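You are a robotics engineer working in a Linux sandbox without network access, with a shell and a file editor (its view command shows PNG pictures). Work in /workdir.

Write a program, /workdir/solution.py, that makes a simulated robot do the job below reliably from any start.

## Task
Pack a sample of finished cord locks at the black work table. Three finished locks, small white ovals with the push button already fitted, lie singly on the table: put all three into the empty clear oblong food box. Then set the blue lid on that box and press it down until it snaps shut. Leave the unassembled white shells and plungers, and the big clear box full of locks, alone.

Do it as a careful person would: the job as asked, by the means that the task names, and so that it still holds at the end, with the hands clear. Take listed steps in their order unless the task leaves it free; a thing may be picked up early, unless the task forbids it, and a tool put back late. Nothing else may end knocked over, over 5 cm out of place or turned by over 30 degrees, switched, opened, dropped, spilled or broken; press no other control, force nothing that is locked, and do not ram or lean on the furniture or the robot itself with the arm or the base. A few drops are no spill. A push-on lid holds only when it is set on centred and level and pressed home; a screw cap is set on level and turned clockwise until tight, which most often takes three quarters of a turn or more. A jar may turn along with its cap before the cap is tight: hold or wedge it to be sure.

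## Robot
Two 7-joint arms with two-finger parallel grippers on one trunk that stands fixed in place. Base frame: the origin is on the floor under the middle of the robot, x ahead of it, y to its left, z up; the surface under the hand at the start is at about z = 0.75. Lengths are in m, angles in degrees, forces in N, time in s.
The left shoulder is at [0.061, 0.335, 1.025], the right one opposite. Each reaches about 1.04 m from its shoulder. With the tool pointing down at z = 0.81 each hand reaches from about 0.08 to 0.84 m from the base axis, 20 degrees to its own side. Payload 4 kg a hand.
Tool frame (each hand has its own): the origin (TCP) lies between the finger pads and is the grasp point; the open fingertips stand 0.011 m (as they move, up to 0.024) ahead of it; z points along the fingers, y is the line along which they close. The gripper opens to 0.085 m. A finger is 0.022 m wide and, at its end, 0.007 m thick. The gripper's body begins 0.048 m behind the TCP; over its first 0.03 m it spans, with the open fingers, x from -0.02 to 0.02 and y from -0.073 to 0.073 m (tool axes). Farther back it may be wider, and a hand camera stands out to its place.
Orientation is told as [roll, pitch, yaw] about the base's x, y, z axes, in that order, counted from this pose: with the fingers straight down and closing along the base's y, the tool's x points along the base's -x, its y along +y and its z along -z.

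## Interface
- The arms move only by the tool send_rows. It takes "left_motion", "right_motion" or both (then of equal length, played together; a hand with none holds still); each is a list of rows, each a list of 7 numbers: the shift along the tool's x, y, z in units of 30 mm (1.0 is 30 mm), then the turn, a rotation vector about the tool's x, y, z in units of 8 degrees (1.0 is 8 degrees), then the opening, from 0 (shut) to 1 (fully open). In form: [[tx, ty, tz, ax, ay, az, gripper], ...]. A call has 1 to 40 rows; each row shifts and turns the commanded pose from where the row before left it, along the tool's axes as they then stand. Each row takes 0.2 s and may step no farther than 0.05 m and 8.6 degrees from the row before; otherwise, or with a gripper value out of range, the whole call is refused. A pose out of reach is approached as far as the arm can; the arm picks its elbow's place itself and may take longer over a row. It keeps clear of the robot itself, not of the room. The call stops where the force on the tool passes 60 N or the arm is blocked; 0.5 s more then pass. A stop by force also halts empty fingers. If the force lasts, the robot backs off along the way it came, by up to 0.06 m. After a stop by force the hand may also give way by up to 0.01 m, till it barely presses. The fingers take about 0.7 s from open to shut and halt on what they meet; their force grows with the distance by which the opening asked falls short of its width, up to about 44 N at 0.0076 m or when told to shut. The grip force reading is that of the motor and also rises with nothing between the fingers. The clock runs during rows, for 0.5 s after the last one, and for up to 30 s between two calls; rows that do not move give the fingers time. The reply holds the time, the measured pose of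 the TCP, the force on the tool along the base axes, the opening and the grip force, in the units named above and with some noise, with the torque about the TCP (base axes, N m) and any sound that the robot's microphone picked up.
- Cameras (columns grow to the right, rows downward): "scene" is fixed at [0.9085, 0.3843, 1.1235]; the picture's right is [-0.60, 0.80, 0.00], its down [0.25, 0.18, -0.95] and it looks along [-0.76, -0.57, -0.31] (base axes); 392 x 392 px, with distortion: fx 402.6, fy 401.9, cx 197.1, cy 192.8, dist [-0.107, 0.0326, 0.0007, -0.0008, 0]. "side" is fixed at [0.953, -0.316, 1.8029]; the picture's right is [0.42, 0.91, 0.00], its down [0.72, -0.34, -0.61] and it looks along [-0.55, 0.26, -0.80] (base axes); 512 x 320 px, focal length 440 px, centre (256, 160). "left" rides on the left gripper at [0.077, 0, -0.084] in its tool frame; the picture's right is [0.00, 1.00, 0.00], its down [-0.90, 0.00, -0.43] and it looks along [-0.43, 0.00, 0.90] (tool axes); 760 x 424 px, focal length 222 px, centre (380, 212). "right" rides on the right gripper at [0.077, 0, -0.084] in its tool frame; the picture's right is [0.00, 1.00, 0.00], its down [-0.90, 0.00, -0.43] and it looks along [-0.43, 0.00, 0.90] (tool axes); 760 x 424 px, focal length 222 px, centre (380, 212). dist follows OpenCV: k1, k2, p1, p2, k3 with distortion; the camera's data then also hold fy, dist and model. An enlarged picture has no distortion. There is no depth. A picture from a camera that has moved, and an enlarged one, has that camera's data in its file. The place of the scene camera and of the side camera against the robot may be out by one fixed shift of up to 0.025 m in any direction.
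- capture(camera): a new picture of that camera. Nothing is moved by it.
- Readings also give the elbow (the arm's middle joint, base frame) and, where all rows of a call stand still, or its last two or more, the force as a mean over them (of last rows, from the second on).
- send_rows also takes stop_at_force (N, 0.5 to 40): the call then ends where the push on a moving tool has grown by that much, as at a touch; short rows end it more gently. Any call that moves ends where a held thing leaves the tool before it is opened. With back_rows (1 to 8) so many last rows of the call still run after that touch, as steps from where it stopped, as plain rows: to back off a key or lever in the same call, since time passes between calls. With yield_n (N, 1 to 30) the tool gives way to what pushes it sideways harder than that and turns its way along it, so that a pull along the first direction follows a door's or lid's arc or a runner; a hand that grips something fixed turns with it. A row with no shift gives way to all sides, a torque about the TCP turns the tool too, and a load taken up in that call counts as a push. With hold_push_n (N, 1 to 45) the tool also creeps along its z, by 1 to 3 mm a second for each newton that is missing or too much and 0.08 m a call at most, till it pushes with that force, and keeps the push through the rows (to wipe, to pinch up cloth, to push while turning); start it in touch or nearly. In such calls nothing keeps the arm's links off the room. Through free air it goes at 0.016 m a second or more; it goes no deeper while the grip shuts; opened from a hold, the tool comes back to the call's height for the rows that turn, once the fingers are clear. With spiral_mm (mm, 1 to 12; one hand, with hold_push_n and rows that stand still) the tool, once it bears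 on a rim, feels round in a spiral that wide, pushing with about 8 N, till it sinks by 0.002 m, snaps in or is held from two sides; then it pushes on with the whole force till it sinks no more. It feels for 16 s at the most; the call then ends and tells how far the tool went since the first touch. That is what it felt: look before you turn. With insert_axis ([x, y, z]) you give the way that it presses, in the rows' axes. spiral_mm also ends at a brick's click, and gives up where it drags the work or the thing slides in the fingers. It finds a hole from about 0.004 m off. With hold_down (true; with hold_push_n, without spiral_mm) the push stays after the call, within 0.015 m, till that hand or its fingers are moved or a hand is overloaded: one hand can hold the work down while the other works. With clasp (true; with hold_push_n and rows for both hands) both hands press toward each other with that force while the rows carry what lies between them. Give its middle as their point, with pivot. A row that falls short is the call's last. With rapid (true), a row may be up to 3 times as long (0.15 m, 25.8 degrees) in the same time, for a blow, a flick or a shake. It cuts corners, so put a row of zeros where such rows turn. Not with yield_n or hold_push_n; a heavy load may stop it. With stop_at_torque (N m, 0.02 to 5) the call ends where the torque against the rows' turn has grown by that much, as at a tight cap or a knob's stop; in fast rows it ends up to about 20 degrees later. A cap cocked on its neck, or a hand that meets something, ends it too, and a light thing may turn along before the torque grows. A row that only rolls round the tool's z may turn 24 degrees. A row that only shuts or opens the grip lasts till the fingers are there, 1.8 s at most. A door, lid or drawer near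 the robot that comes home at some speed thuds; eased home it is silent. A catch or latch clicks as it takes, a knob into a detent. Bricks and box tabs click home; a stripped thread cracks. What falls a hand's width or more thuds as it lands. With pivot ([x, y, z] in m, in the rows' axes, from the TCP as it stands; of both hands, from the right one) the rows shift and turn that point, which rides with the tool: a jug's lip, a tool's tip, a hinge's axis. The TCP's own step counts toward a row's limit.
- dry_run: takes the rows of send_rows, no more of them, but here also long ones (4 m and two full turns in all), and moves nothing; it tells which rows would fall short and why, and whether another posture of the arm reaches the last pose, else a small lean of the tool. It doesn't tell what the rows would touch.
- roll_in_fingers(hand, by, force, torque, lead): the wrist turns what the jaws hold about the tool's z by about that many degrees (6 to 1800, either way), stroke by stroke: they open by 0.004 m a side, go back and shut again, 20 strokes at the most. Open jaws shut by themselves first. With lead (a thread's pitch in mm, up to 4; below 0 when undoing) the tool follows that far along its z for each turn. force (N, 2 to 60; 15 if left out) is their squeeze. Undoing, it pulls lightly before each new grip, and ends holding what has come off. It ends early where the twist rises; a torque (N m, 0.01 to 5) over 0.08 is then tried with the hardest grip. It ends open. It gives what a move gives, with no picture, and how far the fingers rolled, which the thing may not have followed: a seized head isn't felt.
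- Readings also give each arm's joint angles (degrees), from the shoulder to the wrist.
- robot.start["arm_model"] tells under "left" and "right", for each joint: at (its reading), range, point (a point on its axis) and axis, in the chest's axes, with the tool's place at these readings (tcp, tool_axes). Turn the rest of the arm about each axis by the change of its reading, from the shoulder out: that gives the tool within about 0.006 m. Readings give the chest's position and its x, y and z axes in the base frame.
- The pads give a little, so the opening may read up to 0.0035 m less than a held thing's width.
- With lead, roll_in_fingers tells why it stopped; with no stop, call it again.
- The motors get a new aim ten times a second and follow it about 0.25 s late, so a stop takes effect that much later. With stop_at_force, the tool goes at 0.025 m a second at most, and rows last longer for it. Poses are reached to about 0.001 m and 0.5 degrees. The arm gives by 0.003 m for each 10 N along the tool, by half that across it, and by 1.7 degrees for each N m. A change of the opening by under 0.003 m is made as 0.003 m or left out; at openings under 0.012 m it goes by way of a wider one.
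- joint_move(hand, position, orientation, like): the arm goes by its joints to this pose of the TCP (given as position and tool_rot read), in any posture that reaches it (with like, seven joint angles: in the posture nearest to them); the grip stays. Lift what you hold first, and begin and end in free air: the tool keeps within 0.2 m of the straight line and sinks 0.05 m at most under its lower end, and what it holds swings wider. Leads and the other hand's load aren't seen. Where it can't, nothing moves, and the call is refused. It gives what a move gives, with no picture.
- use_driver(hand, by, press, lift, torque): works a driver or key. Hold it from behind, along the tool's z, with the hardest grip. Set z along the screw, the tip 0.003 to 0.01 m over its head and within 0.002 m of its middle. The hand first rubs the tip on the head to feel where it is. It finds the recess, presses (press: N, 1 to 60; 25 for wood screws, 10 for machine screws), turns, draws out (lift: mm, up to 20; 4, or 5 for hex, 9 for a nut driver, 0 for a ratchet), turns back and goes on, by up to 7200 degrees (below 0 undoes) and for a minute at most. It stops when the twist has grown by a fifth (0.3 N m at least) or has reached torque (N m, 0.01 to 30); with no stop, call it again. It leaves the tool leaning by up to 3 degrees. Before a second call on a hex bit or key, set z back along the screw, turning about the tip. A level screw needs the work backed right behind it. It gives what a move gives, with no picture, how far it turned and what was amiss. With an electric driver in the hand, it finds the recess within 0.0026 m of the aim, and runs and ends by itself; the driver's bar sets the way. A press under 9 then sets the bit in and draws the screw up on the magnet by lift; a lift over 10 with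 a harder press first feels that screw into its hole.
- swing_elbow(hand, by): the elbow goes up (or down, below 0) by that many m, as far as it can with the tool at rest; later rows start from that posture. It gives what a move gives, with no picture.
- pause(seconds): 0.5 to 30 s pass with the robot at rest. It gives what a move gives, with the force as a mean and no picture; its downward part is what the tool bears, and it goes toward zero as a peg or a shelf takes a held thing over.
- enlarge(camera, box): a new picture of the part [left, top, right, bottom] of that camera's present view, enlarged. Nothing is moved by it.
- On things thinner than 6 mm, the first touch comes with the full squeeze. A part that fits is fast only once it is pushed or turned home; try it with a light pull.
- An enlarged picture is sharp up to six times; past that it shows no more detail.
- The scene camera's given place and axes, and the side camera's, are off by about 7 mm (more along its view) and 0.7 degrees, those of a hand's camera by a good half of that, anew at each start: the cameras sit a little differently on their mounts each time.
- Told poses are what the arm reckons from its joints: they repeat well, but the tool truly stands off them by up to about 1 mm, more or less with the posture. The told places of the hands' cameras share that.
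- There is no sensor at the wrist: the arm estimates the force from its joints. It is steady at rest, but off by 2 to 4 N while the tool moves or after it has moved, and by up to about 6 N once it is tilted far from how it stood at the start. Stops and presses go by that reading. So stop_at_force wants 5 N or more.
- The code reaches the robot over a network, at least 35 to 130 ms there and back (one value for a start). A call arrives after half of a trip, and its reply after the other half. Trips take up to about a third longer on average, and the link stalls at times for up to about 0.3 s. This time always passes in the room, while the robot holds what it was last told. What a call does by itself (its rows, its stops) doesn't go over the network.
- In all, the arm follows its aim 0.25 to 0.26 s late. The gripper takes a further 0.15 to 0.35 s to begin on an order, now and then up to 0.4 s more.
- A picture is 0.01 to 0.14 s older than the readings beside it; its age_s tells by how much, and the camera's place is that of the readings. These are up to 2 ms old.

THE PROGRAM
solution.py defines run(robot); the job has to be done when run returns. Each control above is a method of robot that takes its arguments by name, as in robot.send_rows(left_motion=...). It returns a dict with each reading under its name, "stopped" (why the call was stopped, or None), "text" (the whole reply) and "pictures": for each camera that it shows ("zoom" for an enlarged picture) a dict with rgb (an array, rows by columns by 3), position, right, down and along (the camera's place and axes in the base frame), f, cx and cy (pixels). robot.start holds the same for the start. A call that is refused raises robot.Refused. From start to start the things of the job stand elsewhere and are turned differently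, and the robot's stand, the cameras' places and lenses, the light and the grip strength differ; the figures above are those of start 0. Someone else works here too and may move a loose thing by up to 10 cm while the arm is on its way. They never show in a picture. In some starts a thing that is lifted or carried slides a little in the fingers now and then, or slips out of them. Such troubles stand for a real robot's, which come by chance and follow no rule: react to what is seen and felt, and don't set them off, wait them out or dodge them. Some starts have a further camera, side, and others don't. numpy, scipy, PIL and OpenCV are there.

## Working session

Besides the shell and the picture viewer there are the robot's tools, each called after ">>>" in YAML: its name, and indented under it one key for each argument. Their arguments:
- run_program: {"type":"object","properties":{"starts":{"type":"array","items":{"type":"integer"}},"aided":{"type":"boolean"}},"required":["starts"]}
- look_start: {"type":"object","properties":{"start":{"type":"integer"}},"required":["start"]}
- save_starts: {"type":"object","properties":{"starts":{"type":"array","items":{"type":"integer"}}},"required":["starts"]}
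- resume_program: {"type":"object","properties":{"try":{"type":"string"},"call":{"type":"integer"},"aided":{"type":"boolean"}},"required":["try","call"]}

Start 0 reads:
time_s: 0.0
left_position: [0.4444, 0.117, 1.1121]
left_tool_rot: [-0.1, -0.1, 0.1]
left_wrist_force: [0.0, 0.0, 0.0]
left_moment: [0.0, 0.0, 0.0]
left_gripper_width: 0.0851
left_grip_force: 0.1
left_joint angles: [10.4, 19.5, -27.7, 73.0, 8.9, 89.5, 143.1]
left_elbow: [0.196, 0.3109, 1.4229]
right_position: [0.4677, -0.2783, 1.038]
right_tool_rot: [0.0, 0.0, 0.0]
right_wrist_force: [0.0, 0.0, 0.0]
right_moment: [0.0, 0.0, 0.0]
right_gripper_width: 0.0851
right_grip_force: 0.1
right_joint angles: [-38.8, 32.4, -75.2, 89.1, 31.5, 82.8, 141.8]
right_elbow: [0.2261, -0.476, 1.3829]
chest position: [0.0001, 0.0, 1.0249]
chest axes: [[1.0, 0.0004, 0.0], [-0.0004, 1.0, 0.0], [0.0, 0.0, 1.0]]
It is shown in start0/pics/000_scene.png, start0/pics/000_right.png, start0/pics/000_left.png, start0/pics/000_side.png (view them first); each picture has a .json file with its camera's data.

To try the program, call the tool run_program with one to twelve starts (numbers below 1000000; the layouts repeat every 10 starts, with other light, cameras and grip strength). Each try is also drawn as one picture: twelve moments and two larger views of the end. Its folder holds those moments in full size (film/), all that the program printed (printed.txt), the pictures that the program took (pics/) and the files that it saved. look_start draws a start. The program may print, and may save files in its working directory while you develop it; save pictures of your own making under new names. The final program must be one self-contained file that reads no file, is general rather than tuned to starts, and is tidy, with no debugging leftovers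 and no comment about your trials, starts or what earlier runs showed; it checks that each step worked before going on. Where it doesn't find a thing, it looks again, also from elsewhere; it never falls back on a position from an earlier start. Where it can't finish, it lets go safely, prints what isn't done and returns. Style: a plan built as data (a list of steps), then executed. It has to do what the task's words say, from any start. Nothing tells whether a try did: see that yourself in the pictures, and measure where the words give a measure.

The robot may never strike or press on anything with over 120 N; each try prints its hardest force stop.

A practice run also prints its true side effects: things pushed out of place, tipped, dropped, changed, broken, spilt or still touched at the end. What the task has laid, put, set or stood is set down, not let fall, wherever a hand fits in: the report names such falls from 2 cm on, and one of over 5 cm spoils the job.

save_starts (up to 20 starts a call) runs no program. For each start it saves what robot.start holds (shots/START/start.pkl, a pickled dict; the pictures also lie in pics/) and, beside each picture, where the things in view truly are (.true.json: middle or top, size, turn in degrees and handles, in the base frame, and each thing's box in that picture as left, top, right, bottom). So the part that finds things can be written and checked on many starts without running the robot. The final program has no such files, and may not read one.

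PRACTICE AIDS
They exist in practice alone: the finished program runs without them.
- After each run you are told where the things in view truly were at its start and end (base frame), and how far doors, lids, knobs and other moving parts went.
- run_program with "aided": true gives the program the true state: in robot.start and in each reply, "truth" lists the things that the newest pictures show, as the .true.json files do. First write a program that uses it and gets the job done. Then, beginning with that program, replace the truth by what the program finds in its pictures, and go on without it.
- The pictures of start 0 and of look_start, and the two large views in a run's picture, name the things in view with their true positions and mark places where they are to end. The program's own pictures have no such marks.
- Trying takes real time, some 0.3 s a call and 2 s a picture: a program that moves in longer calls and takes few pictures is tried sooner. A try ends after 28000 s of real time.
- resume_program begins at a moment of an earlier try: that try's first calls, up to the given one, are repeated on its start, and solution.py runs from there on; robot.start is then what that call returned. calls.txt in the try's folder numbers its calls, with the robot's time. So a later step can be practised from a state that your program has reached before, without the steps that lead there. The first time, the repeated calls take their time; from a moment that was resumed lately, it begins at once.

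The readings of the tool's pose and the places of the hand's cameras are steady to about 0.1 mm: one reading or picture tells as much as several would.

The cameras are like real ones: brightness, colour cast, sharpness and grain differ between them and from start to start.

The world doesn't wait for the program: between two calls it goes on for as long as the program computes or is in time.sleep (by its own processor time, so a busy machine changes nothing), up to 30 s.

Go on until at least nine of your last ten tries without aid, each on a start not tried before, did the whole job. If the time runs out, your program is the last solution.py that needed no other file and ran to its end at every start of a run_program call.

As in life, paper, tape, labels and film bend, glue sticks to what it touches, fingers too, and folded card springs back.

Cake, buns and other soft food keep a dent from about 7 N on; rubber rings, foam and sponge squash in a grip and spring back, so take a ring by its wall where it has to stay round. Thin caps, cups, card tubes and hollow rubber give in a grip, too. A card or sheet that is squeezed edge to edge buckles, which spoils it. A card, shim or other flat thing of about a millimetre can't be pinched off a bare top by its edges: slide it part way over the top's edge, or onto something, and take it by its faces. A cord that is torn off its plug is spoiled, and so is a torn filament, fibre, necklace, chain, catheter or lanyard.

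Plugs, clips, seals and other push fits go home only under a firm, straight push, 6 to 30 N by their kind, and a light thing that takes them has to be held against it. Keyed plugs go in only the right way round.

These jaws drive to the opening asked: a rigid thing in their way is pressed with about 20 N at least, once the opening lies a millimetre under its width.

```bash
cd /workdir; ls -laR . | head -60; cat start0/pics/*.json; nproc; free -g; python3 -c "import cv2, scipy, numpy; print(cv2.__version__, scipy.__version__, numpy.__version__)"; pip list 2>/dev/null
```

```text
.:
total 16
drwxr-xr-x  4 agent agent 4096 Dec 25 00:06 .
drwxr-xr-x 22 root  root  4096 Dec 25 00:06 ..
drwxr-xr-x  2 agent agent 4096 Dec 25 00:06 pics
drwxr-xr-x  3 agent agent 4096 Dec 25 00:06 start0

./pics:
total 8
drwxr-xr-x 2 agent agent 4096 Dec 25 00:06 .
drwxr-xr-x 4 agent agent 4096 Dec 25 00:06 ..

./start0:
total 12
drwxr-xr-x 3 agent agent 4096 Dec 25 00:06 .
drwxr-xr-x 4 agent agent 4096 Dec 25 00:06 ..
drwxr-xr-x 2 agent agent 4096 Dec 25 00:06 pics

./start0/pics:
total 1472
drwxr-xr-x 2 agent agent   4096 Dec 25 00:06 .
drwxr-xr-x 3 agent agent   4096 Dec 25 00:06 ..
-rw-r--r-- 1 agent agent    197 Jan  1  1970 000_left.json
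-rw-r--r-- 1 agent agent 511904 Jan  1  1970 000_left.png
-rw-r--r-- 1 agent agent    195 Jan  1  1970 000_right.json
-rw-r--r-- 1 agent agent 478930 Jan  1  1970 000_right.png
-rw-r--r-- 1 agent agent    275 Jan  1  1970 000_scene.json
-rw-r--r-- 1 agent agent 242204 Jan  1  1970 000_scene.png
-rw-r--r-- 1 agent agent    194 Jan  1  1970 000_side.json
-rw-r--r-- 1 agent agent 242390 Jan  1  1970 000_side.png
{"position": [0.3679, 0.1162, 1.1964], "right": [-0.0012, 1.0, -0.0007], "down": [0.9017, 0.0013, 0.4322], "along": [0.4322, -0.0001, -0.9017], "f": 222.3, "cx": 380.0, "cy": 212.0, "age_s": 0.022}{"position": [0.3905, -0.2785, 1.1218], "right": [0.0009, 1.0, 0.0015], "down": [0.9026, -0.0014, 0.4304], "along": [0.4304, 0.001, -0.9026], "f": 222.3, "cx": 380.0, "cy": 212.0, "age_s": 0.037}{"position": [0.9085, 0.3843, 1.1235], "right": [-0.5978, 0.8017, 0.0], "down": [0.248, 0.1849, -0.9509], "along": [-0.7623, -0.5685, -0.3094], "f": 402.6, "cx": 197.1, "cy": 192.8, "fy": 401.9, "dist": [-0.107, 0.0326, 0.0007, -0.0008, 0], "model": "radial", "age_s": 0.027}{"position": [0.953, -0.316, 1.8029], "right": [0.424, 0.9057, 0.0], "down": [0.7204, -0.3372, -0.6061], "along": [-0.5489, 0.257, -0.7954], "f": 439.6, "cx": 256.0, "cy": 160.0, "age_s": 0.022}2
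               total        used        free      shared  buff/cache   available
Mem:               3           0           3           0           0           3
Swap:              0           0           0
4.12.0 1.16.1 2.3.5
```

View /workdir/start0/pics/000_scene.png

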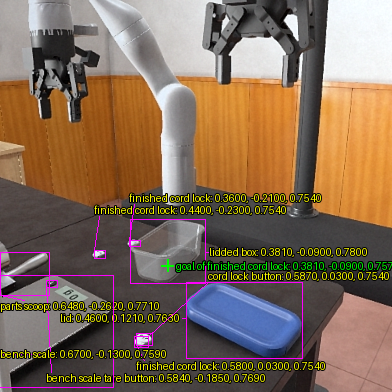

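View /workdir/start0/pics/000_right.png

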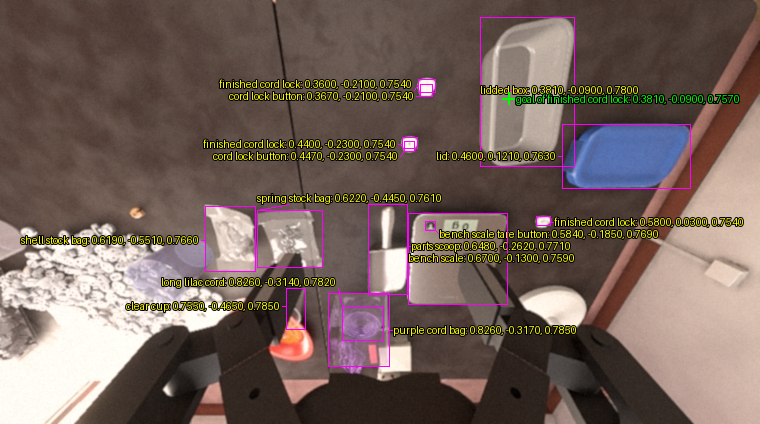

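View /workdir/start0/pics/000_left.png

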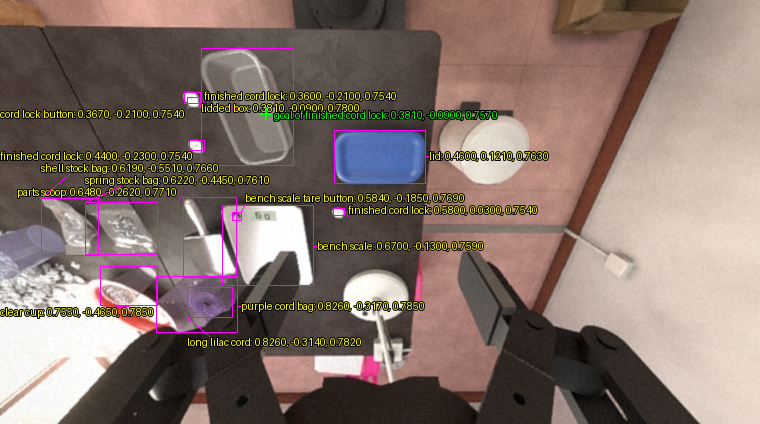

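View /workdir/start0/pics/000_side.png

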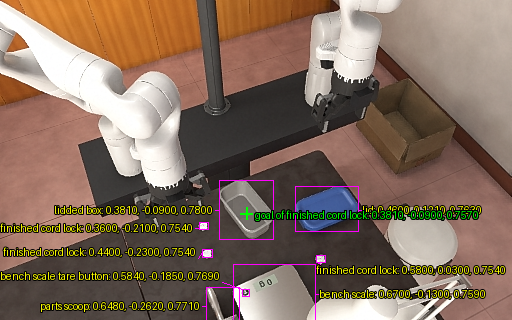

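>>> save_starts:
  starts: [0,1,2,3,4,5,6,7,8,9,10,11,12,13,14,15,16,17,18,19]

```text
shots/0: start.pkl, pics/000_scene.true.json, pics/000_right.true.json, pics/000_left.true.json, pics/000_side.true.json
shots/1: start.pkl, pics/000_scene.true.json, pics/000_right.true.json, pics/000_left.true.json, pics/000_side.true.json
shots/2: start.pkl, pics/000_scene.true.json, pics/000_right.true.json, pics/000_left.true.json, pics/000_side.true.json
shots/3: start.pkl, pics/000_scene.true.json, pics/000_right.true.json, pics/000_left.true.json, pics/000_side.true.json
shots/4: start.pkl, pics/000_scene.true.json, pics/000_right.true.json, pics/000_left.true.json, pics/000_side.true.json
shots/5: start.pkl, pics/000_scene.true.json, pics/000_right.true.json, pics/000_left.true.json, pics/000_side.true.json
shots/6: start.pkl, pics/000_scene.true.json, pics/000_right.true.json, pics/000_left.true.json, pics/000_side.true.json
shots/7: start.pkl, pics/000_scene.true.json, pics/000_right.true.json, pics/000_left.true.json, pics/000_side.true.json
shots/8: start.pkl, pics/000_scene.true.json, pics/000_right.true.json, pics/000_left.true.json, pics/000_side.true.json
shots/9: start.pkl, pics/000_scene.true.json, pics/000_right.true.json, pics/000_left.true.json, pics/000_side.true.json
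shots/10: start.pkl, pics/000_scene.true.json, pics/000_right.true.json, pics/000_left.true.json, pics/000_side.true.json
shots/11: start.pkl, pics/000_scene.true.json, pics/000_right.true.json, pics/000_left.true.json, pics/000_side.true.json
shots/12: start.pkl, pics/000_scene.true.json, pics/000_right.true.json, pics/000_left.true.json, pics/000_side.true.json
shots/13: start.pkl, pics/000_scene.true.json, pics/000_right.true.json, pics/000_left.true.json, pics/000_side.true.json
shots/14: start.pkl, pics/000_scene.true.json, pics/000_right.true.json, pics/000_left.true.json, pics/000_side.true.json
shots/15: start.pkl, pics/000_scene.true.json, pics/000_right.true.json, pics/000_left.true.json, pics/000_side.true.json
shots/16: start.pkl, pics/000_scene.true.json, pics/000_right.true.json, pics/000_left.true.json, pics/000_side.true.json
shots/17: start.pkl, pics/000_scene.true.json, pics/000_right.true.json, pics/000_left.true.json, pics/000_side.true.json
shots/18: start.pkl, pics/000_scene.true.json, pics/000_right.true.json, pics/000_left.true.json, pics/000_side.true.json
shots/19: start.pkl, pics/000_scene.true.json, pics/000_right.true.json, pics/000_left.true.json, pics/000_side.true.json
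```

```bash
cd /workdir; ls -R shots/0; cat shots/0/pics/000_right.true.json; echo; python3 -c "
import pickle
d=pickle.load(open('shots/0/start.pkl','rb'))
for k,v in d.items():
    if k=='pictures':
        for c,p in v.items(): print(c,{a:(b if a!='rgb' else b.shape) for a,b in p.items()})
    else: print(k, repr(v))
"
```

```text
shots/0:
pics
start.pkl

shots/0/pics:
000_left.json
000_left.png
000_left.true.json
000_right.json
000_right.png
000_right.true.json
000_scene.json
000_scene.png
000_scene.true.json
000_side.json
000_side.png
000_side.true.json
{"time_s": 0.0, "things": [{"name": "finished cord lock", "centre": [0.58, 0.03, 0.754], "size": [0.024, 0.007, 0.017], "yaw": 90.0, "tilt": 90, "foot_top_z": [0.75, 0.757], "box": [536, 216, 550, 225]}, {"name": "lidded box", "centre": [0.381, -0.09, 0.78], "size": [0.162, 0.09, 0.061], "yaw": -170.0, "tilt": 0, "foot_top_z": [0.75, 0.811], "box": [480, 17, 574, 166]}, {"name": "finished cord lock", "centre": [0.44, -0.23, 0.754], "size": [0.024, 0.007, 0.017], "yaw": 90.0, "tilt": 90, "foot_top_z": [0.75, 0.757], "box": [402, 137, 417, 148]}, {"name": "finished cord lock", "centre": [0.36, -0.21, 0.754], "size": [0.024, 0.007, 0.017], "yaw": 90.0, "tilt": 90, "foot_top_z": [0.75, 0.757], "box": [418, 79, 435, 92]}, {"name": "cord lock button", "centre": [0.447, -0.23, 0.754], "moves": "slides", "axis": [-1.0, 0.0, 0.0], "now": -0.0, "shut_open": [0.0, 0.004], "box": [404, 141, 414, 151]}, {"name": "bench scale tare button", "centre": [0.584, -0.185, 0.769], "handles": [[0.584, -0.185, 0.771]], "moves": "slides", "axis": [0.0, 0.0, -1.0], "now": -0.0, "shut_open": [0.0, 0.002], "box": [425, 221, 435, 230]}, {"name": "cord lock button", "centre": [0.367, -0.21, 0.754], "moves": "slides", "axis": [-1.0, 0.0, 0.0], "now":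 -0.0, "shut_open": [0.0, 0.004], "box": [420, 84, 432, 96]}, {"name": "parts scoop", "centre": [0.648, -0.262, 0.771], "size": [0.219, 0.075, 0.041], "yaw": -180.0, "tilt": 0, "foot_top_z": [0.75, 0.791], "handles": [[0.583, -0.263, 0.775]], "box": [368, 204, 407, 294]}, {"name": "lid", "centre": [0.46, 0.121, 0.763], "size": [0.17, 0.098, 0.017], "yaw": 90.0, "tilt": 3, "foot_top_z": [0.75, 0.777], "box": [562, 124, 690, 188]}, {"name": "spring stock bag", "centre": [0.622, -0.445, 0.761], "corners": [[0.556, -0.403, 0.765], [0.562, -0.496, 0.765], [0.688, -0.487, 0.765], [0.681, -0.393, 0.765]], "top_z": 0.772, "box": [257, 210, 322, 267]}, {"name": "bench scale", "centre": [0.67, -0.13, 0.759], "size": [0.17, 0.22, 0.018], "yaw": -90.0, "tilt": 0, "foot_top_z": [0.75, 0.768], "box": [408, 213, 507, 304]}, {"name": "cord lock button", "centre": [0.587, 0.03, 0.754], "moves": "slides", "axis": [-1.0, 0.0, 0.0], "now": -0.0, "shut_open": [0.0, 0.004]}, {"name": "shell stock bag", "centre": [0.619, -0.551, 0.766], "corners": [[0.55, -0.591, 0.755], [0.684, -0.598, 0.772], [0.666, -0.511, 0.796], [0.561, -0.502, 0.781]], "top_z": 0.796, "box": [205, 206, 255, 271]}, {"name": "clear cup", "centre": [0.755, -0.465, 0.785], "size": [0.068, 0.066, 0.07], "yaw": 90.0, "tilt": 0, "foot_top_z": [0.75, 0.82], "box": [286, 288, 305, 329]}, {"name": "purple cord bag", "centre": [0.826, -0.317, 0.785], "corners": [[0.766, -0.262, 0.811], [0.766, -0.372, 0.835], [0.886, -0.372, 0.835], [0.886, -0.262, 0.774]], "top_z": 0.835, "box": [328, 293, 389, 366]}, {"name": "long lilac cord", "centre": [0.826, -0.314, 0.782], "corners": [[0.78, -0.319, 0.777], [0.827, -0.357, 0.789], [0.879, -0.316, 0.755], [0.828, -0.27, 0.767]], "top_z": 0.789, "box": [342, 306, 383, 340]}]}
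stopped None
text 'time_s: 0.0\nleft_position: [0.4444, 0.117, 1.1121]\nleft_tool_rot: [-0.1, -0.1, 0.1]\nleft_wrist_force: [0.0, 0.0, 0.0]\nleft_moment: [0.0, 0.0, 0.0]\nleft_gripper_width: 0.0851\nleft_grip_force: 0.1\nleft_joint angles: [10.4, 19.5, -27.7, 73.0, 8.9, 89.5, 143.1]\nleft_elbow: [0.196, 0.3109, 1.4229]\nright_position: [0.4677, -0.2783, 1.038]\nright_tool_rot: [0.0, 0.0, 0.0]\nright_wrist_force: [0.0, 0.0, 0.0]\nright_moment: [0.0, 0.0, 0.0]\nright_gripper_width: 0.0851\nright_grip_force: 0.1\nright_joint angles: [-38.8, 32.4, -75.2, 89.1, 31.5, 82.8, 141.8]\nright_elbow: [0.2261, -0.476, 1.3829]\nchest position: [0.0001, 0.0, 1.0249]\nchest axes: [[1.0, 0.0004, 0.0], [-0.0004, 1.0, 0.0], [0.0, 0.0, 1.0]]'
time_s 0.0
left_position [0.4444, 0.117, 1.1121]
left_tool_rot [-0.1, -0.1, 0.1]
left_wrist_force [0.0, 0.0, 0.0]
left_moment [0.0, 0.0, 0.0]
left_gripper_width 0.0851
left_grip_force 0.1
left_joint angles [10.4, 19.5, -27.7, 73.0, 8.9, 89.5, 143.1]
left_elbow [0.196, 0.3109, 1.4229]
right_position [0.4677, -0.2783, 1.038]
right_tool_rot [0.0, 0.0, 0.0]
right_wrist_force [0.0, 0.0, 0.0]
right_moment [0.0, 0.0, 0.0]
right_gripper_width 0.0851
right_grip_force 0.1
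right_joint angles [-38.8, 32.4, -75.2, 89.1, 31.5, 82.8, 141.8]
right_elbow [0.2261, -0.476, 1.3829]
chest position [0.0001, 0.0, 1.0249]
chest axes [[1.0, 0.0004, 0.0], [-0.0004, 1.0, 0.0], [0.0, 0.0, 1.0]]
scene {'position': array([0.9085, 0.3843, 1.1235]), 'right': array([-0.5978,  0.8017,  0.    ]), 'down': array([ 0.248 ,  0.1849, -0.9509]), 'along': array([-0.7623, -0.5685, -0.3094]), 'f': 402.6, 'cx': 197.1, 'cy': 192.8, 'fy': 401.9, 'dist': array([-0.107 ,  0.0326,  0.0007, -0.0008,  0.    ]), 'model': 'radial', 'age_s': 0.027, 'rgb': (392, 392, 3)}
right {'position': array([ 0.3905, -0.2785,  1.1218]), 'right': array([9.0e-04, 1.0e+00, 1.5e-03]), 'down': array([ 0.9026, -0.0014,  0.4304]), 'along': array([ 0.4304,  0.001 , -0.9026]), 'f': 222.3, 'cx': 380.0, 'cy': 212.0, 'age_s': 0.037, 'rgb': (424, 760, 3)}
left {'position': array([0.3679, 0.1162, 1.1964]), 'right': array([-1.2e-03,  1.0e+00, -7.0e-04]), 'down': array([0.9017, 0.0013, 0.4322]), 'along': array([ 4.322e-01, -1.000e-04, -9.017e-01]), 'f': 222.3, 'cx': 380.0, 'cy': 212.0, 'age_s': 0.022, 'rgb': (424, 760, 3)}
side {'position': array([ 0.953 , -0.316 ,  1.8029]), 'right': array([0.424 , 0.9057, 0.    ]), 'down': array([ 0.7204, -0.3372, -0.6061]), 'along': array([-0.5489,  0.257 , -0.7954]), 'f': 439.6, 'cx': 256.0, 'cy': 160.0, 'age_s': 0.022, 'rgb': (320, 512, 3)}
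arm_model {'left': {'at': [10.43, 19.45, -27.74, 73.0, 8.94, 89.48, 143.08], 'range': [[-175.0, 175.0], [-126.0, 126.0], [-175.0, 175.0], [2.0, 145.0], [-175.0, 175.0], [-117.0, 117.0], [-175.0, 175.0]], 'point': [[0.06, 0.33, -0.1284], [0.061, 0.3353, 0.0], [0.131, 0.3289, 0.1984], [0.1962, 0.3111, 0.3977], [0.3592, 0.1811, 0.3974], [0.4438, 0.1174, 0.3967], [0.4441, 0.117, 0.2293]], 'axis': [[0.0, 0.0, -1.0], [0.181, 0.9835, 0.0], [0.3276, -0.0603, 0.9429], [0.5918, 0.791, -0.155], [0.8001, -0.5998, -0.0063], [0.5999, 0.8001, 0.0004], [0.0025, -0.0013, -1.0]], 'slides': [False, False, False, False, False, False, False], 'tcp': [0.4445, 0.1169, 0.0872], 'tool_axes': [[-1.0, -0.0011, -0.0025], [-0.0011, 1.0, -0.0013], [0.0025, -0.0013, -1.0]]}, 'right': {'at': [-38.83, 32.42, -75.19, 89.14, 31.48, 82.81, 141.81], 'range': [[-175.0, 175.0], [-126.0, 126.0], [-175.0, 175.0], [2.0, 145.0], [-175.0, 175.0], [-117.0, 117.0], [-175.0, 175.0]], 'point': [[0.06, -0.33, -0.1284], [0.0566, -0.3342, 0.0], [0.1405, -0.4099, 0.1776], [0.2253, -0.4761, 0.3585], [0.385, -0.3438, 0.3358], [0.4675, -0.2788, 0.3227], [0.4675, -0.2785, 0.1552]], 'axis': [[0.0, 0.0, 1.0], [0.627, 0.779, 0.0], [-0.4177, 0.3362, -0.8441], [-0.4754, 0.7109, 0.5183], [-0.7805, -0.6127, 0.1245], [-0.6175, 0.7866, 0.0003], [-0.0004, -0.0007, 1.0]], 'slides': [False, False, False, False, False, False, False], 'tcp': [0.4676, -0.2784, 0.0132], 'tool_axes': [[-1.0, 0.001, -0.0004], [0.001, 1.0, 0.0007], [0.0004, 0.0007, -1.0]]}}
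```

```bash
cd /workdir; python3 -c "
import json,glob,pickle
for s in range(20):
    d=pickle.load(open(f'shots/{s}/start.pkl','rb'))
    print('---',s,d['left_position'],d['right_position'],d['chest position'] if 'chest position' in d else '', list(d['pictures']))
    seen={}
    for f in glob.glob(f'shots/{s}/pics/*.true.json'):
        t=json.load(open(f))
        if isinstance(t,dict): t=t.get('things',t)
        for o in t:
            o=dict(o); o.pop('box',None)
            seen[json.dumps(o)]=o
    for k in sorted(seen):
        if any(w in k for w in ('finished','lid','box')): print(k)
" | head -150
```

```text
--- 0 [0.4444, 0.117, 1.1121] [0.4677, -0.2783, 1.038] [0.0001, 0.0, 1.0249] ['scene', 'right', 'left', 'side']
{"name": "bench scale tare button", "centre": [0.584, -0.185, 0.769], "handles": [[0.584, -0.185, 0.771]], "moves": "slides", "axis": [0.0, 0.0, -1.0], "now": -0.0, "shut_open": [0.0, 0.002]}
{"name": "cord lock button", "centre": [0.367, -0.21, 0.754], "moves": "slides", "axis": [-1.0, 0.0, 0.0], "now": -0.0, "shut_open": [0.0, 0.004]}
{"name": "cord lock button", "centre": [0.447, -0.23, 0.754], "moves": "slides", "axis": [-1.0, 0.0, 0.0], "now": -0.0, "shut_open": [0.0, 0.004]}
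{"name": "cord lock button", "centre": [0.587, 0.03, 0.754], "moves": "slides", "axis": [-1.0, 0.0, 0.0], "now": -0.0, "shut_open": [0.0, 0.004]}
{"name": "finished cord lock", "centre": [0.36, -0.21, 0.754], "size": [0.024, 0.007, 0.017], "yaw": 90.0, "tilt": 90, "foot_top_z": [0.75, 0.757]}
{"name": "finished cord lock", "centre": [0.44, -0.23, 0.754], "size": [0.024, 0.007, 0.017], "yaw": 90.0, "tilt": 90, "foot_top_z": [0.75, 0.757]}
{"name": "finished cord lock", "centre": [0.58, 0.03, 0.754], "size": [0.024, 0.007, 0.017], "yaw": 90.0, "tilt": 90, "foot_top_z": [0.75, 0.757]}
{"name": "lid", "centre": [0.46, 0.121, 0.763], "size": [0.17, 0.098, 0.017], "yaw": 90.0, "tilt": 3, "foot_top_z": [0.75, 0.777]}
{"name": "lidded box", "centre": [0.381, -0.09, 0.78], "size": [0.162, 0.09, 0.061], "yaw": -170.0, "tilt": 0, "foot_top_z": [0.75, 0.811]}
--- 1 [0.4883, 0.2384, 1.0447] [0.4771, -0.2601, 1.0352] [-0.0, -0.0001, 1.0247] ['scene', 'right', 'left', 'side']
{"name": "bench scale tare button", "centre": [0.584, -0.135, 0.769], "handles": [[0.584, -0.135, 0.771]], "moves": "slides", "axis": [0.0, 0.0, -1.0], "now": -0.0, "shut_open": [0.0, 0.002]}
{"name": "cord lock button", "centre": [0.367, -0.16, 0.754], "moves": "slides", "axis": [-1.0, 0.0, 0.0], "now": -0.0, "shut_open": [0.0, 0.004]}
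{"name": "cord lock button", "centre": [0.447, -0.18, 0.754], "moves": "slides", "axis": [-1.0, 0.0, 0.0], "now": -0.0, "shut_open": [0.0, 0.004]}
{"name": "cord lock button", "centre": [0.587, 0.08, 0.754], "moves": "slides", "axis": [-1.0, 0.0, 0.0], "now": -0.0, "shut_open": [0.0, 0.004]}
{"name": "finished cord lock", "centre": [0.36, -0.16, 0.754], "size": [0.024, 0.007, 0.017], "yaw": 90.0, "tilt": 90, "foot_top_z": [0.75, 0.757]}
{"name": "finished cord lock", "centre": [0.44, -0.18, 0.754], "size": [0.024, 0.007, 0.017], "yaw": 90.0, "tilt": 90, "foot_top_z": [0.75, 0.757]}
{"name": "finished cord lock", "centre": [0.58, 0.08, 0.754], "size": [0.024, 0.007, 0.017], "yaw": 90.0, "tilt": 90, "foot_top_z": [0.75, 0.757]}
{"name": "lid", "centre": [0.46, 0.171, 0.763], "size": [0.17, 0.098, 0.017], "yaw": 90.0, "tilt": 3, "foot_top_z": [0.75, 0.777]}
{"name": "lidded box", "centre": [0.461, -0.016, 0.78], "size": [0.162, 0.09, 0.061], "yaw": -81.0, "tilt": 0, "foot_top_z": [0.75, 0.811]}
--- 2 [0.3993, 0.2294, 1.1005] [0.4413, -0.1275, 1.0671] [0.0001, 0.0001, 1.025] ['scene', 'right', 'left', 'side']
{"name": "bench scale tare button", "centre": [0.634, -0.085, 0.769], "handles": [[0.634, -0.085, 0.771]], "moves": "slides", "axis": [0.0, 0.0, -1.0], "now": -0.0, "shut_open": [0.0, 0.002]}
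{"name": "cord lock button", "centre": [0.417, -0.11, 0.754], "moves": "slides", "axis": [-1.0, 0.0, 0.0], "now": -0.0, "shut_open": [0.0, 0.004]}
{"name": "cord lock button", "centre": [0.497, -0.13, 0.754], "moves": "slides", "axis": [-1.0, 0.0, 0.0], "now": -0.0, "shut_open": [0.0, 0.004]}
{"name": "cord lock button", "centre": [0.637, 0.13, 0.754], "moves": "slides", "axis": [-1.0, 0.0, 0.0], "now": -0.0, "shut_open": [0.0, 0.004]}
{"name": "finished cord lock", "centre": [0.41, -0.11, 0.754], "size": [0.024, 0.007, 0.017], "yaw": 90.0, "tilt": 90, "foot_top_z": [0.75, 0.757]}
{"name": "finished cord lock", "centre": [0.49, -0.13, 0.754], "size": [0.024, 0.007, 0.017], "yaw": 90.0, "tilt": 90, "foot_top_z": [0.75, 0.757]}
{"name": "finished cord lock", "centre": [0.63, 0.13, 0.754], "size": [0.024, 0.007, 0.017], "yaw": 90.0, "tilt": 90, "foot_top_z": [0.75, 0.757]}
{"name": "lid", "centre": [0.51, 0.22, 0.763], "size": [0.17, 0.098, 0.017], "yaw": 90.0, "tilt": 3, "foot_top_z": [0.75, 0.777]}
{"name": "lidded box", "centre": [0.498, -0.001, 0.78], "size": [0.162, 0.09, 0.061], "yaw": -92.0, "tilt": 0, "foot_top_z": [0.75, 0.811]}
--- 3 [0.4451, 0.115, 1.0613] [0.402, -0.2231, 1.121] [-0.0, 0.0, 1.0248] ['scene', 'right', 'left', 'side']
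{"name": "bench scale tare button", "centre": [0.634, -0.135, 0.769], "handles": [[0.634, -0.135, 0.771]], "moves": "slides", "axis": [0.0, 0.0, -1.0], "now": -0.0, "shut_open": [0.0, 0.002]}
{"name": "cord lock button", "centre": [0.417, -0.16, 0.754], "moves": "slides", "axis": [-1.0, 0.0, 0.0], "now": -0.0, "shut_open": [0.0, 0.004]}
{"name": "cord lock button", "centre": [0.497, -0.18, 0.754], "moves": "slides", "axis": [-1.0, 0.0, 0.0], "now": -0.0, "shut_open": [0.0, 0.004]}
{"name": "cord lock button", "centre": [0.637, 0.08, 0.754], "moves": "slides", "axis": [-1.0, 0.0, 0.0], "now": -0.0, "shut_open": [0.0, 0.004]}
{"name": "finished cord lock", "centre": [0.41, -0.16, 0.754], "size": [0.024, 0.007, 0.017], "yaw": 90.0, "tilt": 90, "foot_top_z": [0.75, 0.757]}
{"name": "finished cord lock", "centre": [0.49, -0.18, 0.754], "size": [0.024, 0.007, 0.017], "yaw": 90.0, "tilt": 90, "foot_top_z": [0.75, 0.757]}
{"name": "finished cord lock", "centre": [0.63, 0.08, 0.754], "size": [0.024, 0.007, 0.017], "yaw": 90.0, "tilt": 90, "foot_top_z": [0.75, 0.757]}
{"name": "lid", "centre": [0.51, 0.17, 0.763], "size": [0.17, 0.098, 0.017], "yaw": 90.0, "tilt": 3, "foot_top_z": [0.75, 0.777]}
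{"name": "lidded box", "centre": [0.541, -0.047, 0.78], "size": [0.162, 0.09, 0.061], "yaw": -95.0, "tilt": 0, "foot_top_z": [0.75, 0.811]}
--- 4 [0.4385, 0.1359, 1.0453] [0.4802, -0.2548, 1.0531] [0.0001, 0.0001, 1.0247] ['scene', 'right', 'left', 'side']
{"name": "bench scale tare button", "centre": [0.584, -0.135, 0.769], "handles": [[0.584, -0.135, 0.771]], "moves": "slides", "axis": [0.0, 0.0, -1.0], "now": -0.0, "shut_open": [0.0, 0.002]}
{"name": "cord lock button", "centre": [0.367, -0.16, 0.754], "moves": "slides", "axis": [-1.0, 0.0, 0.0], "now": -0.0, "shut_open": [0.0, 0.004]}
{"name": "cord lock button", "centre": [0.447, -0.18, 0.754], "moves": "slides", "axis": [-1.0, 0.0, 0.0], "now": -0.0, "shut_open": [0.0, 0.004]}
{"name": "cord lock button", "centre": [0.587, 0.08, 0.754], "moves": "slides", "axis": [-1.0, 0.0, 0.0], "now": -0.0, "shut_open": [0.0, 0.004]}
{"name": "finished cord lock", "centre": [0.36, -0.16, 0.754], "size": [0.024, 0.007, 0.017], "yaw": 90.0, "tilt": 90, "foot_top_z": [0.75, 0.757]}
{"name": "finished cord lock", "centre": [0.44, -0.18, 0.754], "size": [0.024, 0.007, 0.017], "yaw": 90.0, "tilt": 90, "foot_top_z": [0.75, 0.757]}
{"name": "finished cord lock", "centre": [0.58, 0.08, 0.754], "size": [0.024, 0.007, 0.017], "yaw": 90.0, "tilt": 90, "foot_top_z": [0.75, 0.757]}
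{"name": "lid", "centre": [0.46, 0.171, 0.763], "size": [0.17, 0.098, 0.017], "yaw": 90.0, "tilt": 3, "foot_top_z": [0.75, 0.777]}
{"name": "lidded box", "centre": [0.423, -0.042, 0.78], "size": [0.162, 0.09, 0.061], "yaw": 165.0, "tilt": 0, "foot_top_z": [0.75, 0.811]}
--- 5 [0.441, 0.1319, 1.1086] [0.4789, -0.2562, 1.0266] [-0.0001, 0.0, 1.0248] ['scene', 'right', 'left', 'side']
{"name": "bench scale tare button", "centre": [0.634, -0.135, 0.769], "handles": [[0.634, -0.135, 0.771]], "moves": "slides", "axis": [0.0, 0.0, -1.0], "now": -0.0, "shut_open": [0.0, 0.002]}
{"name": "cord lock button", "centre": [0.417, -0.16, 0.754], "moves": "slides", "axis": [-1.0, 0.0, 0.0], "now": -0.0, "shut_open": [0.0, 0.004]}
{"name": "cord lock button", "centre": [0.497, -0.18, 0.754], "moves": "slides", "axis": [-1.0, 0.0, 0.0], "now": -0.0, "shut_open": [0.0, 0.004]}
{"name": "cord lock button", "centre": [0.637, 0.08, 0.754], "moves": "slides", "axis": [-1.0, 0.0, 0.0], "now": -0.0, "shut_open": [0.0, 0.004]}
{"name": "finished cord lock", "centre": [0.41, -0.16, 0.754], "size": [0.024, 0.007, 0.017], "yaw": 90.0, "tilt": 90, "foot_top_z": [0.75, 0.757]}
{"name": "finished cord lock", "centre": [0.49, -0.18, 0.754], "size": [0.024, 0.007, 0.017], "yaw": 90.0, "tilt": 90, "foot_top_z": [0.75, 0.757]}
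{"name": "finished cord lock", "centre": [0.63, 0.08, 0.754], "size": [0.024, 0.007, 0.017], "yaw": 90.0, "tilt": 90, "foot_top_z": [0.75, 0.757]}
{"name": "lid", "centre": [0.51, 0.171, 0.763], "size": [0.17, 0.098, 0.017], "yaw": 90.0, "tilt": 3, "foot_top_z": [0.75, 0.777]}
{"name": "lidded box", "centre": [0.485, -0.029, 0.78], "size": [0.162, 0.09, 0.061], "yaw": 170.0, "tilt": 0, "foot_top_z": [0.75, 0.811]}
--- 6 [0.4423, 0.1262, 1.128] [0.4846, -0.2465, 1.0769] [-0.0, -0.0001, 1.0247] ['scene', 'right', 'left', 'side']
{"name": "bench scale tare button", "centre": [0.634, -0.135, 0.769], "handles": [[0.634, -0.135, 0.771]], "moves": "slides", "axis": [0.0, 0.0, -1.0], "now": -0.0, "shut_open": [0.0, 0.002]}
{"name": "cord lock button", "centre": [0.417, -0.16, 0.754], "moves": "slides", "axis": [-1.0, 0.0, 0.0], "now": -0.0, "shut_open": [0.0, 0.004]}
{"name": "cord lock button", "centre": [0.497, -0.18, 0.754], "moves": "slides", "axis": [-1.0, 0.0, 0.0], "now": -0.0, "shut_open": [0.0, 0.004]}
{"name": "cord lock button", "centre": [0.637, 0.08, 0.754], "moves": "slides", "axis": [-1.0, 0.0, 0.0], "now": -0.0, "shut_open": [0.0, 0.004]}
{"name": "finished cord lock", "centre": [0.41, -0.16, 0.754], "size": [0.024, 0.007, 0.017], "yaw": 90.0, "tilt": 90, "foot_top_z": [0.75, 0.757]}
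{"name": "finished cord lock", "centre": [0.49, -0.18, 0.754], "size": [0.024, 0.007, 0.017], "yaw": 90.0, "tilt": 90, "foot_top_z": [0.75, 0.757]}
{"name": "finished cord lock", "centre": [0.63, 0.08, 0.754], "size": [0.024, 0.007, 0.017], "yaw": 90.0, "tilt": 90, "foot_top_z": [0.75, 0.757]}
{"name": "lid", "centre": [0.51, 0.171, 0.763], "size": [0.17, 0.098, 0.017], "yaw": 90.0, "tilt": 3, "foot_top_z": [0.75, 0.777]}
{"name": "lidded box", "centre": [0.446, -0.041, 0.78], "size": [0.162, 0.09, 0.061], "yaw": -46.0, "tilt": 0, "foot_top_z": [0.75, 0.811]}
--- 7 [0.4375, 0.1405, 1.1096] [0.4171, -0.194, 1.0803] [0.0, -0.0001, 1.0248] ['scene', 'right', 'left', 'side']
{"name": "bench scale tare button", "centre": [0.584, -0.135, 0.769], "handles": [[0.584, -0.135, 0.771]], "moves": "slides", "axis": [0.0, 0.0, -1.0], "now": -0.0, "shut_open": [0.0, 0.002]}
{"name": "cord lock button", "centre": [0.367, -0.16, 0.754], "moves": "slides", "axis": [-1.0, 0.0, 0.0], "now": -0.0, "shut_open": [0.0, 0.004]}
{"name": "cord lock button", "centre": [0.447, -0.18, 0.754], "moves": "slides", "axis": [-1.0, 0.0, 0.0], "now": -0.0, "shut_open": [0.0, 0.004]}
{"name": "finished cord lock", "centre": [0.36, -0.16, 0.754], "size": [0.024, 0.007, 0.017], "yaw": 90.0, "tilt": 90, "foot_top_z": [0.75, 0.757]}
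{"name": "finished cord lock", "centre": [0.44, -0.18, 0.754], "size": [0.024, 0.007, 0.017], "yaw": 90.0, "tilt": 90, "foot_top_z": [0.75, 0.757]}
{"name": "finished cord lock", "centre": [0.58, 0.08, 0.754], "size": [0.024, 0.007, 0.017], "yaw": 90.0, "tilt": 90, "foot_top_z": [0.75, 0.757]}
{"name": "lid", "centre": [0.46, 0.17, 0.763], "size": [0.17, 0.098, 0.017], "yaw": 90.0, "tilt": 3, "foot_top_z": [0.75, 0.777]}
{"name": "lidded box", "centre": [0.395, -0.053, 0.78], "size": [0.162, 0.09, 0.061], "yaw": -170.0, "tilt": 0, "foot_top_z": [0.75, 0.811]}
--- 8 [0.4319, 0.1565, 1.0644] [0.4822, -0.2508, 1.0369] [0.0, 0.0002, 1.0247] ['scene', 'right', 'left', 'side']
{"name": "bench scale tare button", "centre": [0.634, -0.135, 0.769], "handles": [[0.634, -0.135, 0.771]], "moves": "slides", "axis": [0.0, 0.0, -1.0], "now": -0.0, "shut_open": [0.0, 0.002]}
{"name": "cord lock button", "centre": [0.417, -0.16, 0.754], "moves": "slides", "axis": [-1.0, 0.0, 0.0], "now": -0.0, "shut_open": [0.0, 0.004]}
{"name": "cord lock button", "centre": [0.497, -0.18, 0.754], "moves": "slides", "axis": [-1.0, 0.0, 0.0], "now": -0.0, "shut_open": [0.0, 0.004]}
{"name": "cord lock button", "centre": [0.637, 0.08, 0.754], "moves": "slides", "axis": [-1.0, 0.0, 0.0], "now": -0.0, "shut_open": [0.0, 0.004]}
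{"name": "finished cord lock", "centre": [0.41, -0.16, 0.754], "size": [0.024, 0.007, 0.017], "yaw": 90.0, "tilt": 90, "foot_top_z": [0.75, 0.757]}
{"name": "finished cord lock", "centre": [0.49, -0.18, 0.754], "size": [0.024, 0.007, 0.017], "yaw": 90.0, "tilt": 90, "foot_top_z": [0.75, 0.757]}
{"name": "finished cord lock", "centre": [0.63, 0.08, 0.754], "size": [0.024, 0.007, 0.017], "yaw": 90.0, "tilt": 90, "foot_top_z": [0.75, 0.757]}
{"name": "lid", "centre": [0.51, 0.171, 0.763], "size": [0.17, 0.098, 0.017], "yaw": 90.0, "tilt": 3, "foot_top_z": [0.75, 0.777]}
{"name": "lidded box", "centre": [0.508, -0.061, 0.78], "size": [0.162, 0.09, 0.061], "yaw": 166.0, "tilt": 0, "foot_top_z": [0.75, 0.811]}
--- 9 [0.4133, 0.201, 1.0749] [0.4196, -0.1882, 1.0857] [-0.0, -0.0002, 1.025] ['scene', 'right', 'left', 'side']
{"name": "bench scale tare button", "centre": [0.584, -0.085, 0.769], "handles": [[0.584, -0.085, 0.771]], "moves": "slides", "axis": [0.0, 0.0, -1.0], "now": -0.0, "shut_open": [0.0, 0.002]}
{"name": "cord lock button", "centre": [0.367, -0.11, 0.754], "moves": "slides", "axis": [-1.0, 0.0, 0.0], "now": -0.0, "shut_open": [0.0, 0.004]}
{"name": "cord lock button", "centre": [0.447, -0.13, 0.754], "moves": "slides", "axis": [-1.0, 0.0, 0.0], "now": -0.0, "shut_open": [0.0, 0.004]}
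{"name": "cord lock button", "centre": [0.587, 0.13, 0.754], "moves": "slides", "axis": [-1.0, 0.0, 0.0], "now": -0.0, "shut_open": [0.0, 0.004]}
{"name": "finished cord lock", "centre": [0.36, -0.11, 0.754], "size": [0.024, 0.007, 0.017], "yaw": 90.0, "tilt": 90, "foot_top_z": [0.75, 0.757]}
{"name": "finished cord lock", "centre": [0.44, -0.13, 0.754], "size": [0.024, 0.007, 0.017], "yaw": 90.0, "tilt": 90, "foot_top_z": [0.75, 0.757]}
{"name": "finished cord lock", "centre": [0.58, 0.13, 0.754], "size": [0.024, 0.007, 0.017], "yaw": 90.0, "tilt": 90, "foot_top_z": [0.75, 0.757]}
{"name": "lid", "centre": [0.46, 0.221, 0.763], "size": [0.17, 0.098, 0.017], "yaw": 90.0, "tilt": 3, "foot_top_z": [0.75, 0.777]}
{"name": "lidded box", "centre": [0.334, 0.009, 0.78], "size": [0.162, 0.09, 0.061], "yaw": 25.0, "tilt": 0, "foot_top_z": [0.75, 0.811]}
--- 10 [0.4542, 0.0723, 1.0583] [0.4722, -0.2695, 1.0829] [-0.0001, -0.0, 1.0249] ['scene', 'right', 'left', 'side']
{"name": "bench scale tare button", "centre": [0.584, -0.185, 0.769], "handles": [[0.584, -0.185, 0.771]], "moves": "slides", "axis": [0.0, 0.0, -1.0], "now": -0.0, "shut_open": [0.0, 0.002]}
{"name": "cord lock button", "centre": [0.367, -0.21, 0.754], "moves": "slides", "axis": [-1.0, 0.0, 0.0], "now": -0.0, "shut_open": [0.0, 0.004]}
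{"name": "cord lock button", "centre": [0.447, -0.23, 0.754], "moves": "slides", "axis": [-1.0, 0.0, 0.0], "now": -0.0, "shut_open": [0.0, 0.004]}
{"name": "cord lock button", "centre": [0.587, 0.03, 0.754], "moves": "slides", "axis": [-1.0, 0.0, 0.0], "now": -0.0, "shut_open": [0.0, 0.004]}
{"name": "finished cord lock", "centre": [0.36, -0.21, 0.754], "size": [0.024, 0.007, 0.017], "yaw": 90.0, "tilt": 90, "foot_top_z": [0.75, 0.757]}
{"name": "finished cord lock", "centre": [0.44, -0.23, 0.754], "size": [0.024, 0.007, 0.017], "yaw": 90.0, "tilt": 90, "foot_top_z": [0.75, 0.757]}
{"name": "finished cord lock", "centre": [0.58, 0.03, 0.754], "size": [0.024, 0.007, 0.017], "yaw": 90.0, "tilt": 90, "foot_top_z": [0.75, 0.757]}
{"name": "lid", "centre": [0.46, 0.121, 0.763], "size": [0.17, 0.098, 0.017], "yaw": 90.0, "tilt": 3, "foot_top_z": [0.75, 0.777]}
{"name": "lidded box", "centre": [0.381, -0.09, 0.78], "size": [0.162, 0.09, 0.061], "yaw": -170.0, "tilt": 0, "foot_top_z": [0.75, 0.811]}
--- 11 [0.4953, 0.224, 1.0396] [0.4205, -0.1859, 1.0729] [-0.0001, -0.0, 1.0248] ['scene', 'right', 'left', 'side']
{"name": "bench scale tare button", "centre": [0.584, -0.135, 0.769], "handles": [[0.584, -0.135, 0.771]], "moves": "slides", "axis": [0.0, 0.0, -1.0], "now": -0.0, "shut_open": [0.0, 0.002]}
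{"name": "cord lock button", "centre": [0.367, -0.16, 0.754], "moves": "slides", "axis": [-1.0, 0.0, 0.0], "now": -0.0, "shut_open": [0.0, 0.004]}
{"name": "cord lock button", "centre": [0.447, -0.18, 0.754], "moves": "slides", "axis": [-1.0, 0.0, 0.0], "now": -0.0, "shut_open": [0.0, 0.004]}
{"name": "cord lock button", "centre": [0.587, 0.08, 0.754], "moves": "slides", "axis": [-1.0, 0.0, 0.0], "now": -0.0, "shut_open": [0.0, 0.004]}
{"name": "finished cord lock", "centre": [0.36, -0.16, 0.754], "size": [0.024, 0.007, 0.017], "yaw": 90.0, "tilt": 90, "foot_top_z": [0.75, 0.757]}
{"name": "finished cord lock", "centre": [0.44, -0.18, 0.754], "size": [0.024, 0.007, 0.017], "yaw": 90.0, "tilt": 90, "foot_top_z": [0.75, 0.757]}
{"name": "finished cord lock", "centre": [0.58, 0.08, 0.754], "size": [0.024, 0.007, 0.017], "yaw": 90.0, "tilt": 90, "foot_top_z": [0.75, 0.757]}
{"name": "lid", "centre": [0.46, 0.17, 0.763], "size": [0.17, 0.098, 0.017], "yaw": 90.0, "tilt": 3, "foot_top_z": [0.75, 0.777]}
{"name": "lidded box", "centre": [0.461, -0.016, 0.78], "size": [0.162, 0.09, 0.061], "yaw": -81.0, "tilt": 0, "foot_top_z": [0.75, 0.811]}
--- 12 [0.4235, 0.179, 1.1186] [0.4232, -0.1792, 1.1106] [0.0, -0.0001, 1.0247] ['scene', 'right', 'left', 'side']
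{"name": "bench scale tare button", "centre": [0.634, -0.085, 0.769], "handles": [[0.634, -0.085, 0.771]], "moves": "slides", "axis": [0.0, 0.0, -1.0], "now": -0.0, "shut_open": [0.0, 0.002]}
{"name": "cord lock button", "centre": [0.417, -0.11, 0.754], "moves": "slides", "axis": [-1.0, 0.0, 0.0], "now": -0.0, "shut_open": [0.0, 0.004]}
{"name": "cord lock button", "centre": [0.497, -0.13, 0.754], "moves": "slides", "axis": [-1.0, 0.0, 0.0], "now": -0.0, "shut_open": [0.0, 0.004]}
{"name": "finished cord lock", "centre": [0.41, -0.11, 0.754], "size": [0.024, 0.007, 0.017], "yaw": 90.0, "tilt": 90, "foot_top_z": [0.75, 0.757]}
{"name": "finished cord lock", "centre": [0.49, -0.13, 0.754], "size": [0.024, 0.007, 0.017], "yaw": 90.0, "tilt": 90, "foot_top_z": [0.75, 0.757]}
{"name": "finished cord lock", "centre": [0.63, 0.13, 0.754], "size": [0.024, 0.007, 0.017], "yaw": 90.0, "tilt": 90, "foot_top_z": [0.75, 0.757]}
{"name": "lid", "centre": [0.51, 0.221, 0.763], "size": [0.17, 0.098, 0.017], "yaw": 90.0, "tilt": 3, "foot_top_z": [0.75, 0.777]}
{"name": "lidded box", "centre": [0.498, -0.001, 0.78], "size": [0.162, 0.09, 0.061], "yaw": -92.0, "tilt": 0, "foot_top_z": [0.75, 0.811]}
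--- 13 [0.4416, 0.1278, 1.0387] [0.4599, -0.2895, 1.0251] [-0.0, 0.0002, 1.0248] ['scene', 'right', 'left', 'side']
{"name": "bench scale tare button", "centre": [0.634, -0.135, 0.769], "handles": [[0.634, -0.135, 0.771]], "moves": "slides", "axis": [0.0, 0.0, -1.0], "now": -0.0, "shut_open": [0.0, 0.002]}
{"name": "cord lock button", "centre": [0.417, -0.16, 0.754], "moves": "slides", "axis": [-1.0, 0.0, 0.0], "now": -0.0, "shut_open": [0.0, 0.004]}
{"name": "cord lock button", "centre": [0.497, -0.18, 0.754], "moves": "slides", "axis": [-1.0, 0.0, 0.0], "now": -0.0, "shut_open": [0.0, 0.004]}
{"name": "cord lock button", "centre": [0.637, 0.08, 0.754], "moves": "slides", "axis": [-1.0, 0.0, 0.0], "now": -0.0, "shut_open": [0.0, 0.004]}
{"name": "finished cord lock", "centre": [0.41, -0.16, 0.754], "size": [0.024, 0.007, 0.017], "yaw": 90.0, "tilt": 90, "foot_top_z": [0.75, 0.757]}
{"name": "finished cord lock", "centre": [0.49, -0.18, 0.754], "size": [0.024, 0.007, 0.017], "yaw": 90.0, "tilt": 90, "foot_top_z": [0.75, 0.757]}
{"name": "finished cord lock", "centre": [0.63, 0.08, 0.754], "size": [0.024, 0.007, 0.017], "yaw": 90.0, "tilt": 90, "foot_top_z": [0.75, 0.757]}
{"name": "lid", "centre": [0.51, 0.171, 0.763], "size": [0.17, 0.098, 0.017], "yaw": 90.0, "tilt": 3, "foot_top_z": [0.75, 0.777]}
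{"name": "lidded box", "centre": [0.541, -0.047, 0.78], "size": [0.162, 0.09, 0.061], "yaw": -95.0, "tilt": 0, "foot_top_z": [0.75, 0.811]}
--- 14 [0.5141, 0.1756, 1.0263] [0.4193, -0.188, 1.0679] [-0.0001, -0.0001, 1.025] ['scene', 'right', 'left', 'side']
{"name": "bench scale tare button", "centre": [0.584, -0.135, 0.769], "handles": [[0.584, -0.135, 0.771]], "moves": "slides", "axis": [0.0, 0.0, -1.0], "now": -0.0, "shut_open": [0.0, 0.002]}
{"name": "cord lock button", "centre": [0.367, -0.16, 0.754], "moves": "slides", "axis": [-1.0, 0.0, 0.0], "now": -0.0, "shut_open": [0.0, 0.004]}
{"name": "cord lock button", "centre": [0.447, -0.18, 0.754], "moves": "slides", "axis": [-1.0, 0.0, 0.0], "now": -0.0, "shut_open": [0.0, 0.004]}
{"name": "cord lock button", "centre": [0.587, 0.08, 0.754], "moves": "slides", "axis": [-1.0, 0.0, 0.0], "now": -0.0, "shut_open": [0.0, 0.004]}
{"name": "finished cord lock", "centre": [0.36, -0.16, 0.754], "size": [0.024, 0.007, 0.017], "yaw": 90.0, "tilt": 90, "foot_top_z": [0.75, 0.757]}
{"name": "finished cord lock", "centre": [0.44, -0.18, 0.754], "size": [0.024, 0.007, 0.017], "yaw": 90.0, "tilt": 90, "foot_top_z": [0.75, 0.757]}
{"name": "finished cord lock", "centre": [0.58, 0.08, 0.754], "size": [0.024, 0.007, 0.017], "yaw": 90.0, "tilt": 90, "foot_top_z": [0.75, 0.757]}
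{"name": "lid", "centre": [0.46, 0.17, 0.763], "size": [0.17, 0.098, 0.017], "yaw": 90.0, "tilt": 3, "foot_top_z": [0.75, 0.777]}
{"name": "lidded box", "centre": [0.423, -0.042, 0.78], "size": [0.162, 0.09, 0.061], "yaw": 165.0, "tilt": 0, "foot_top_z": [0.75, 0.811]}
{"name": "work lamp switch", "centre": [0.877, 0.133, 0.772], "handles": [[0.877, 0.133, 0.775]], "moves": "slides", "axis": [0.0, 0.0, -1.0], "now": -0.0, "shut_open": [0.0, 0.002]}
--- 15 [0.4366, 0.1459, 1.0931] [0.4828, -0.2489, 1.0531] [-0.0001, 0.0001, 1.0249] ['scene', 'right', 'left', 'side']Exception ignored on flushing sys.stdout:
BrokenPipeError: [Errno 32] Broken pipe
```

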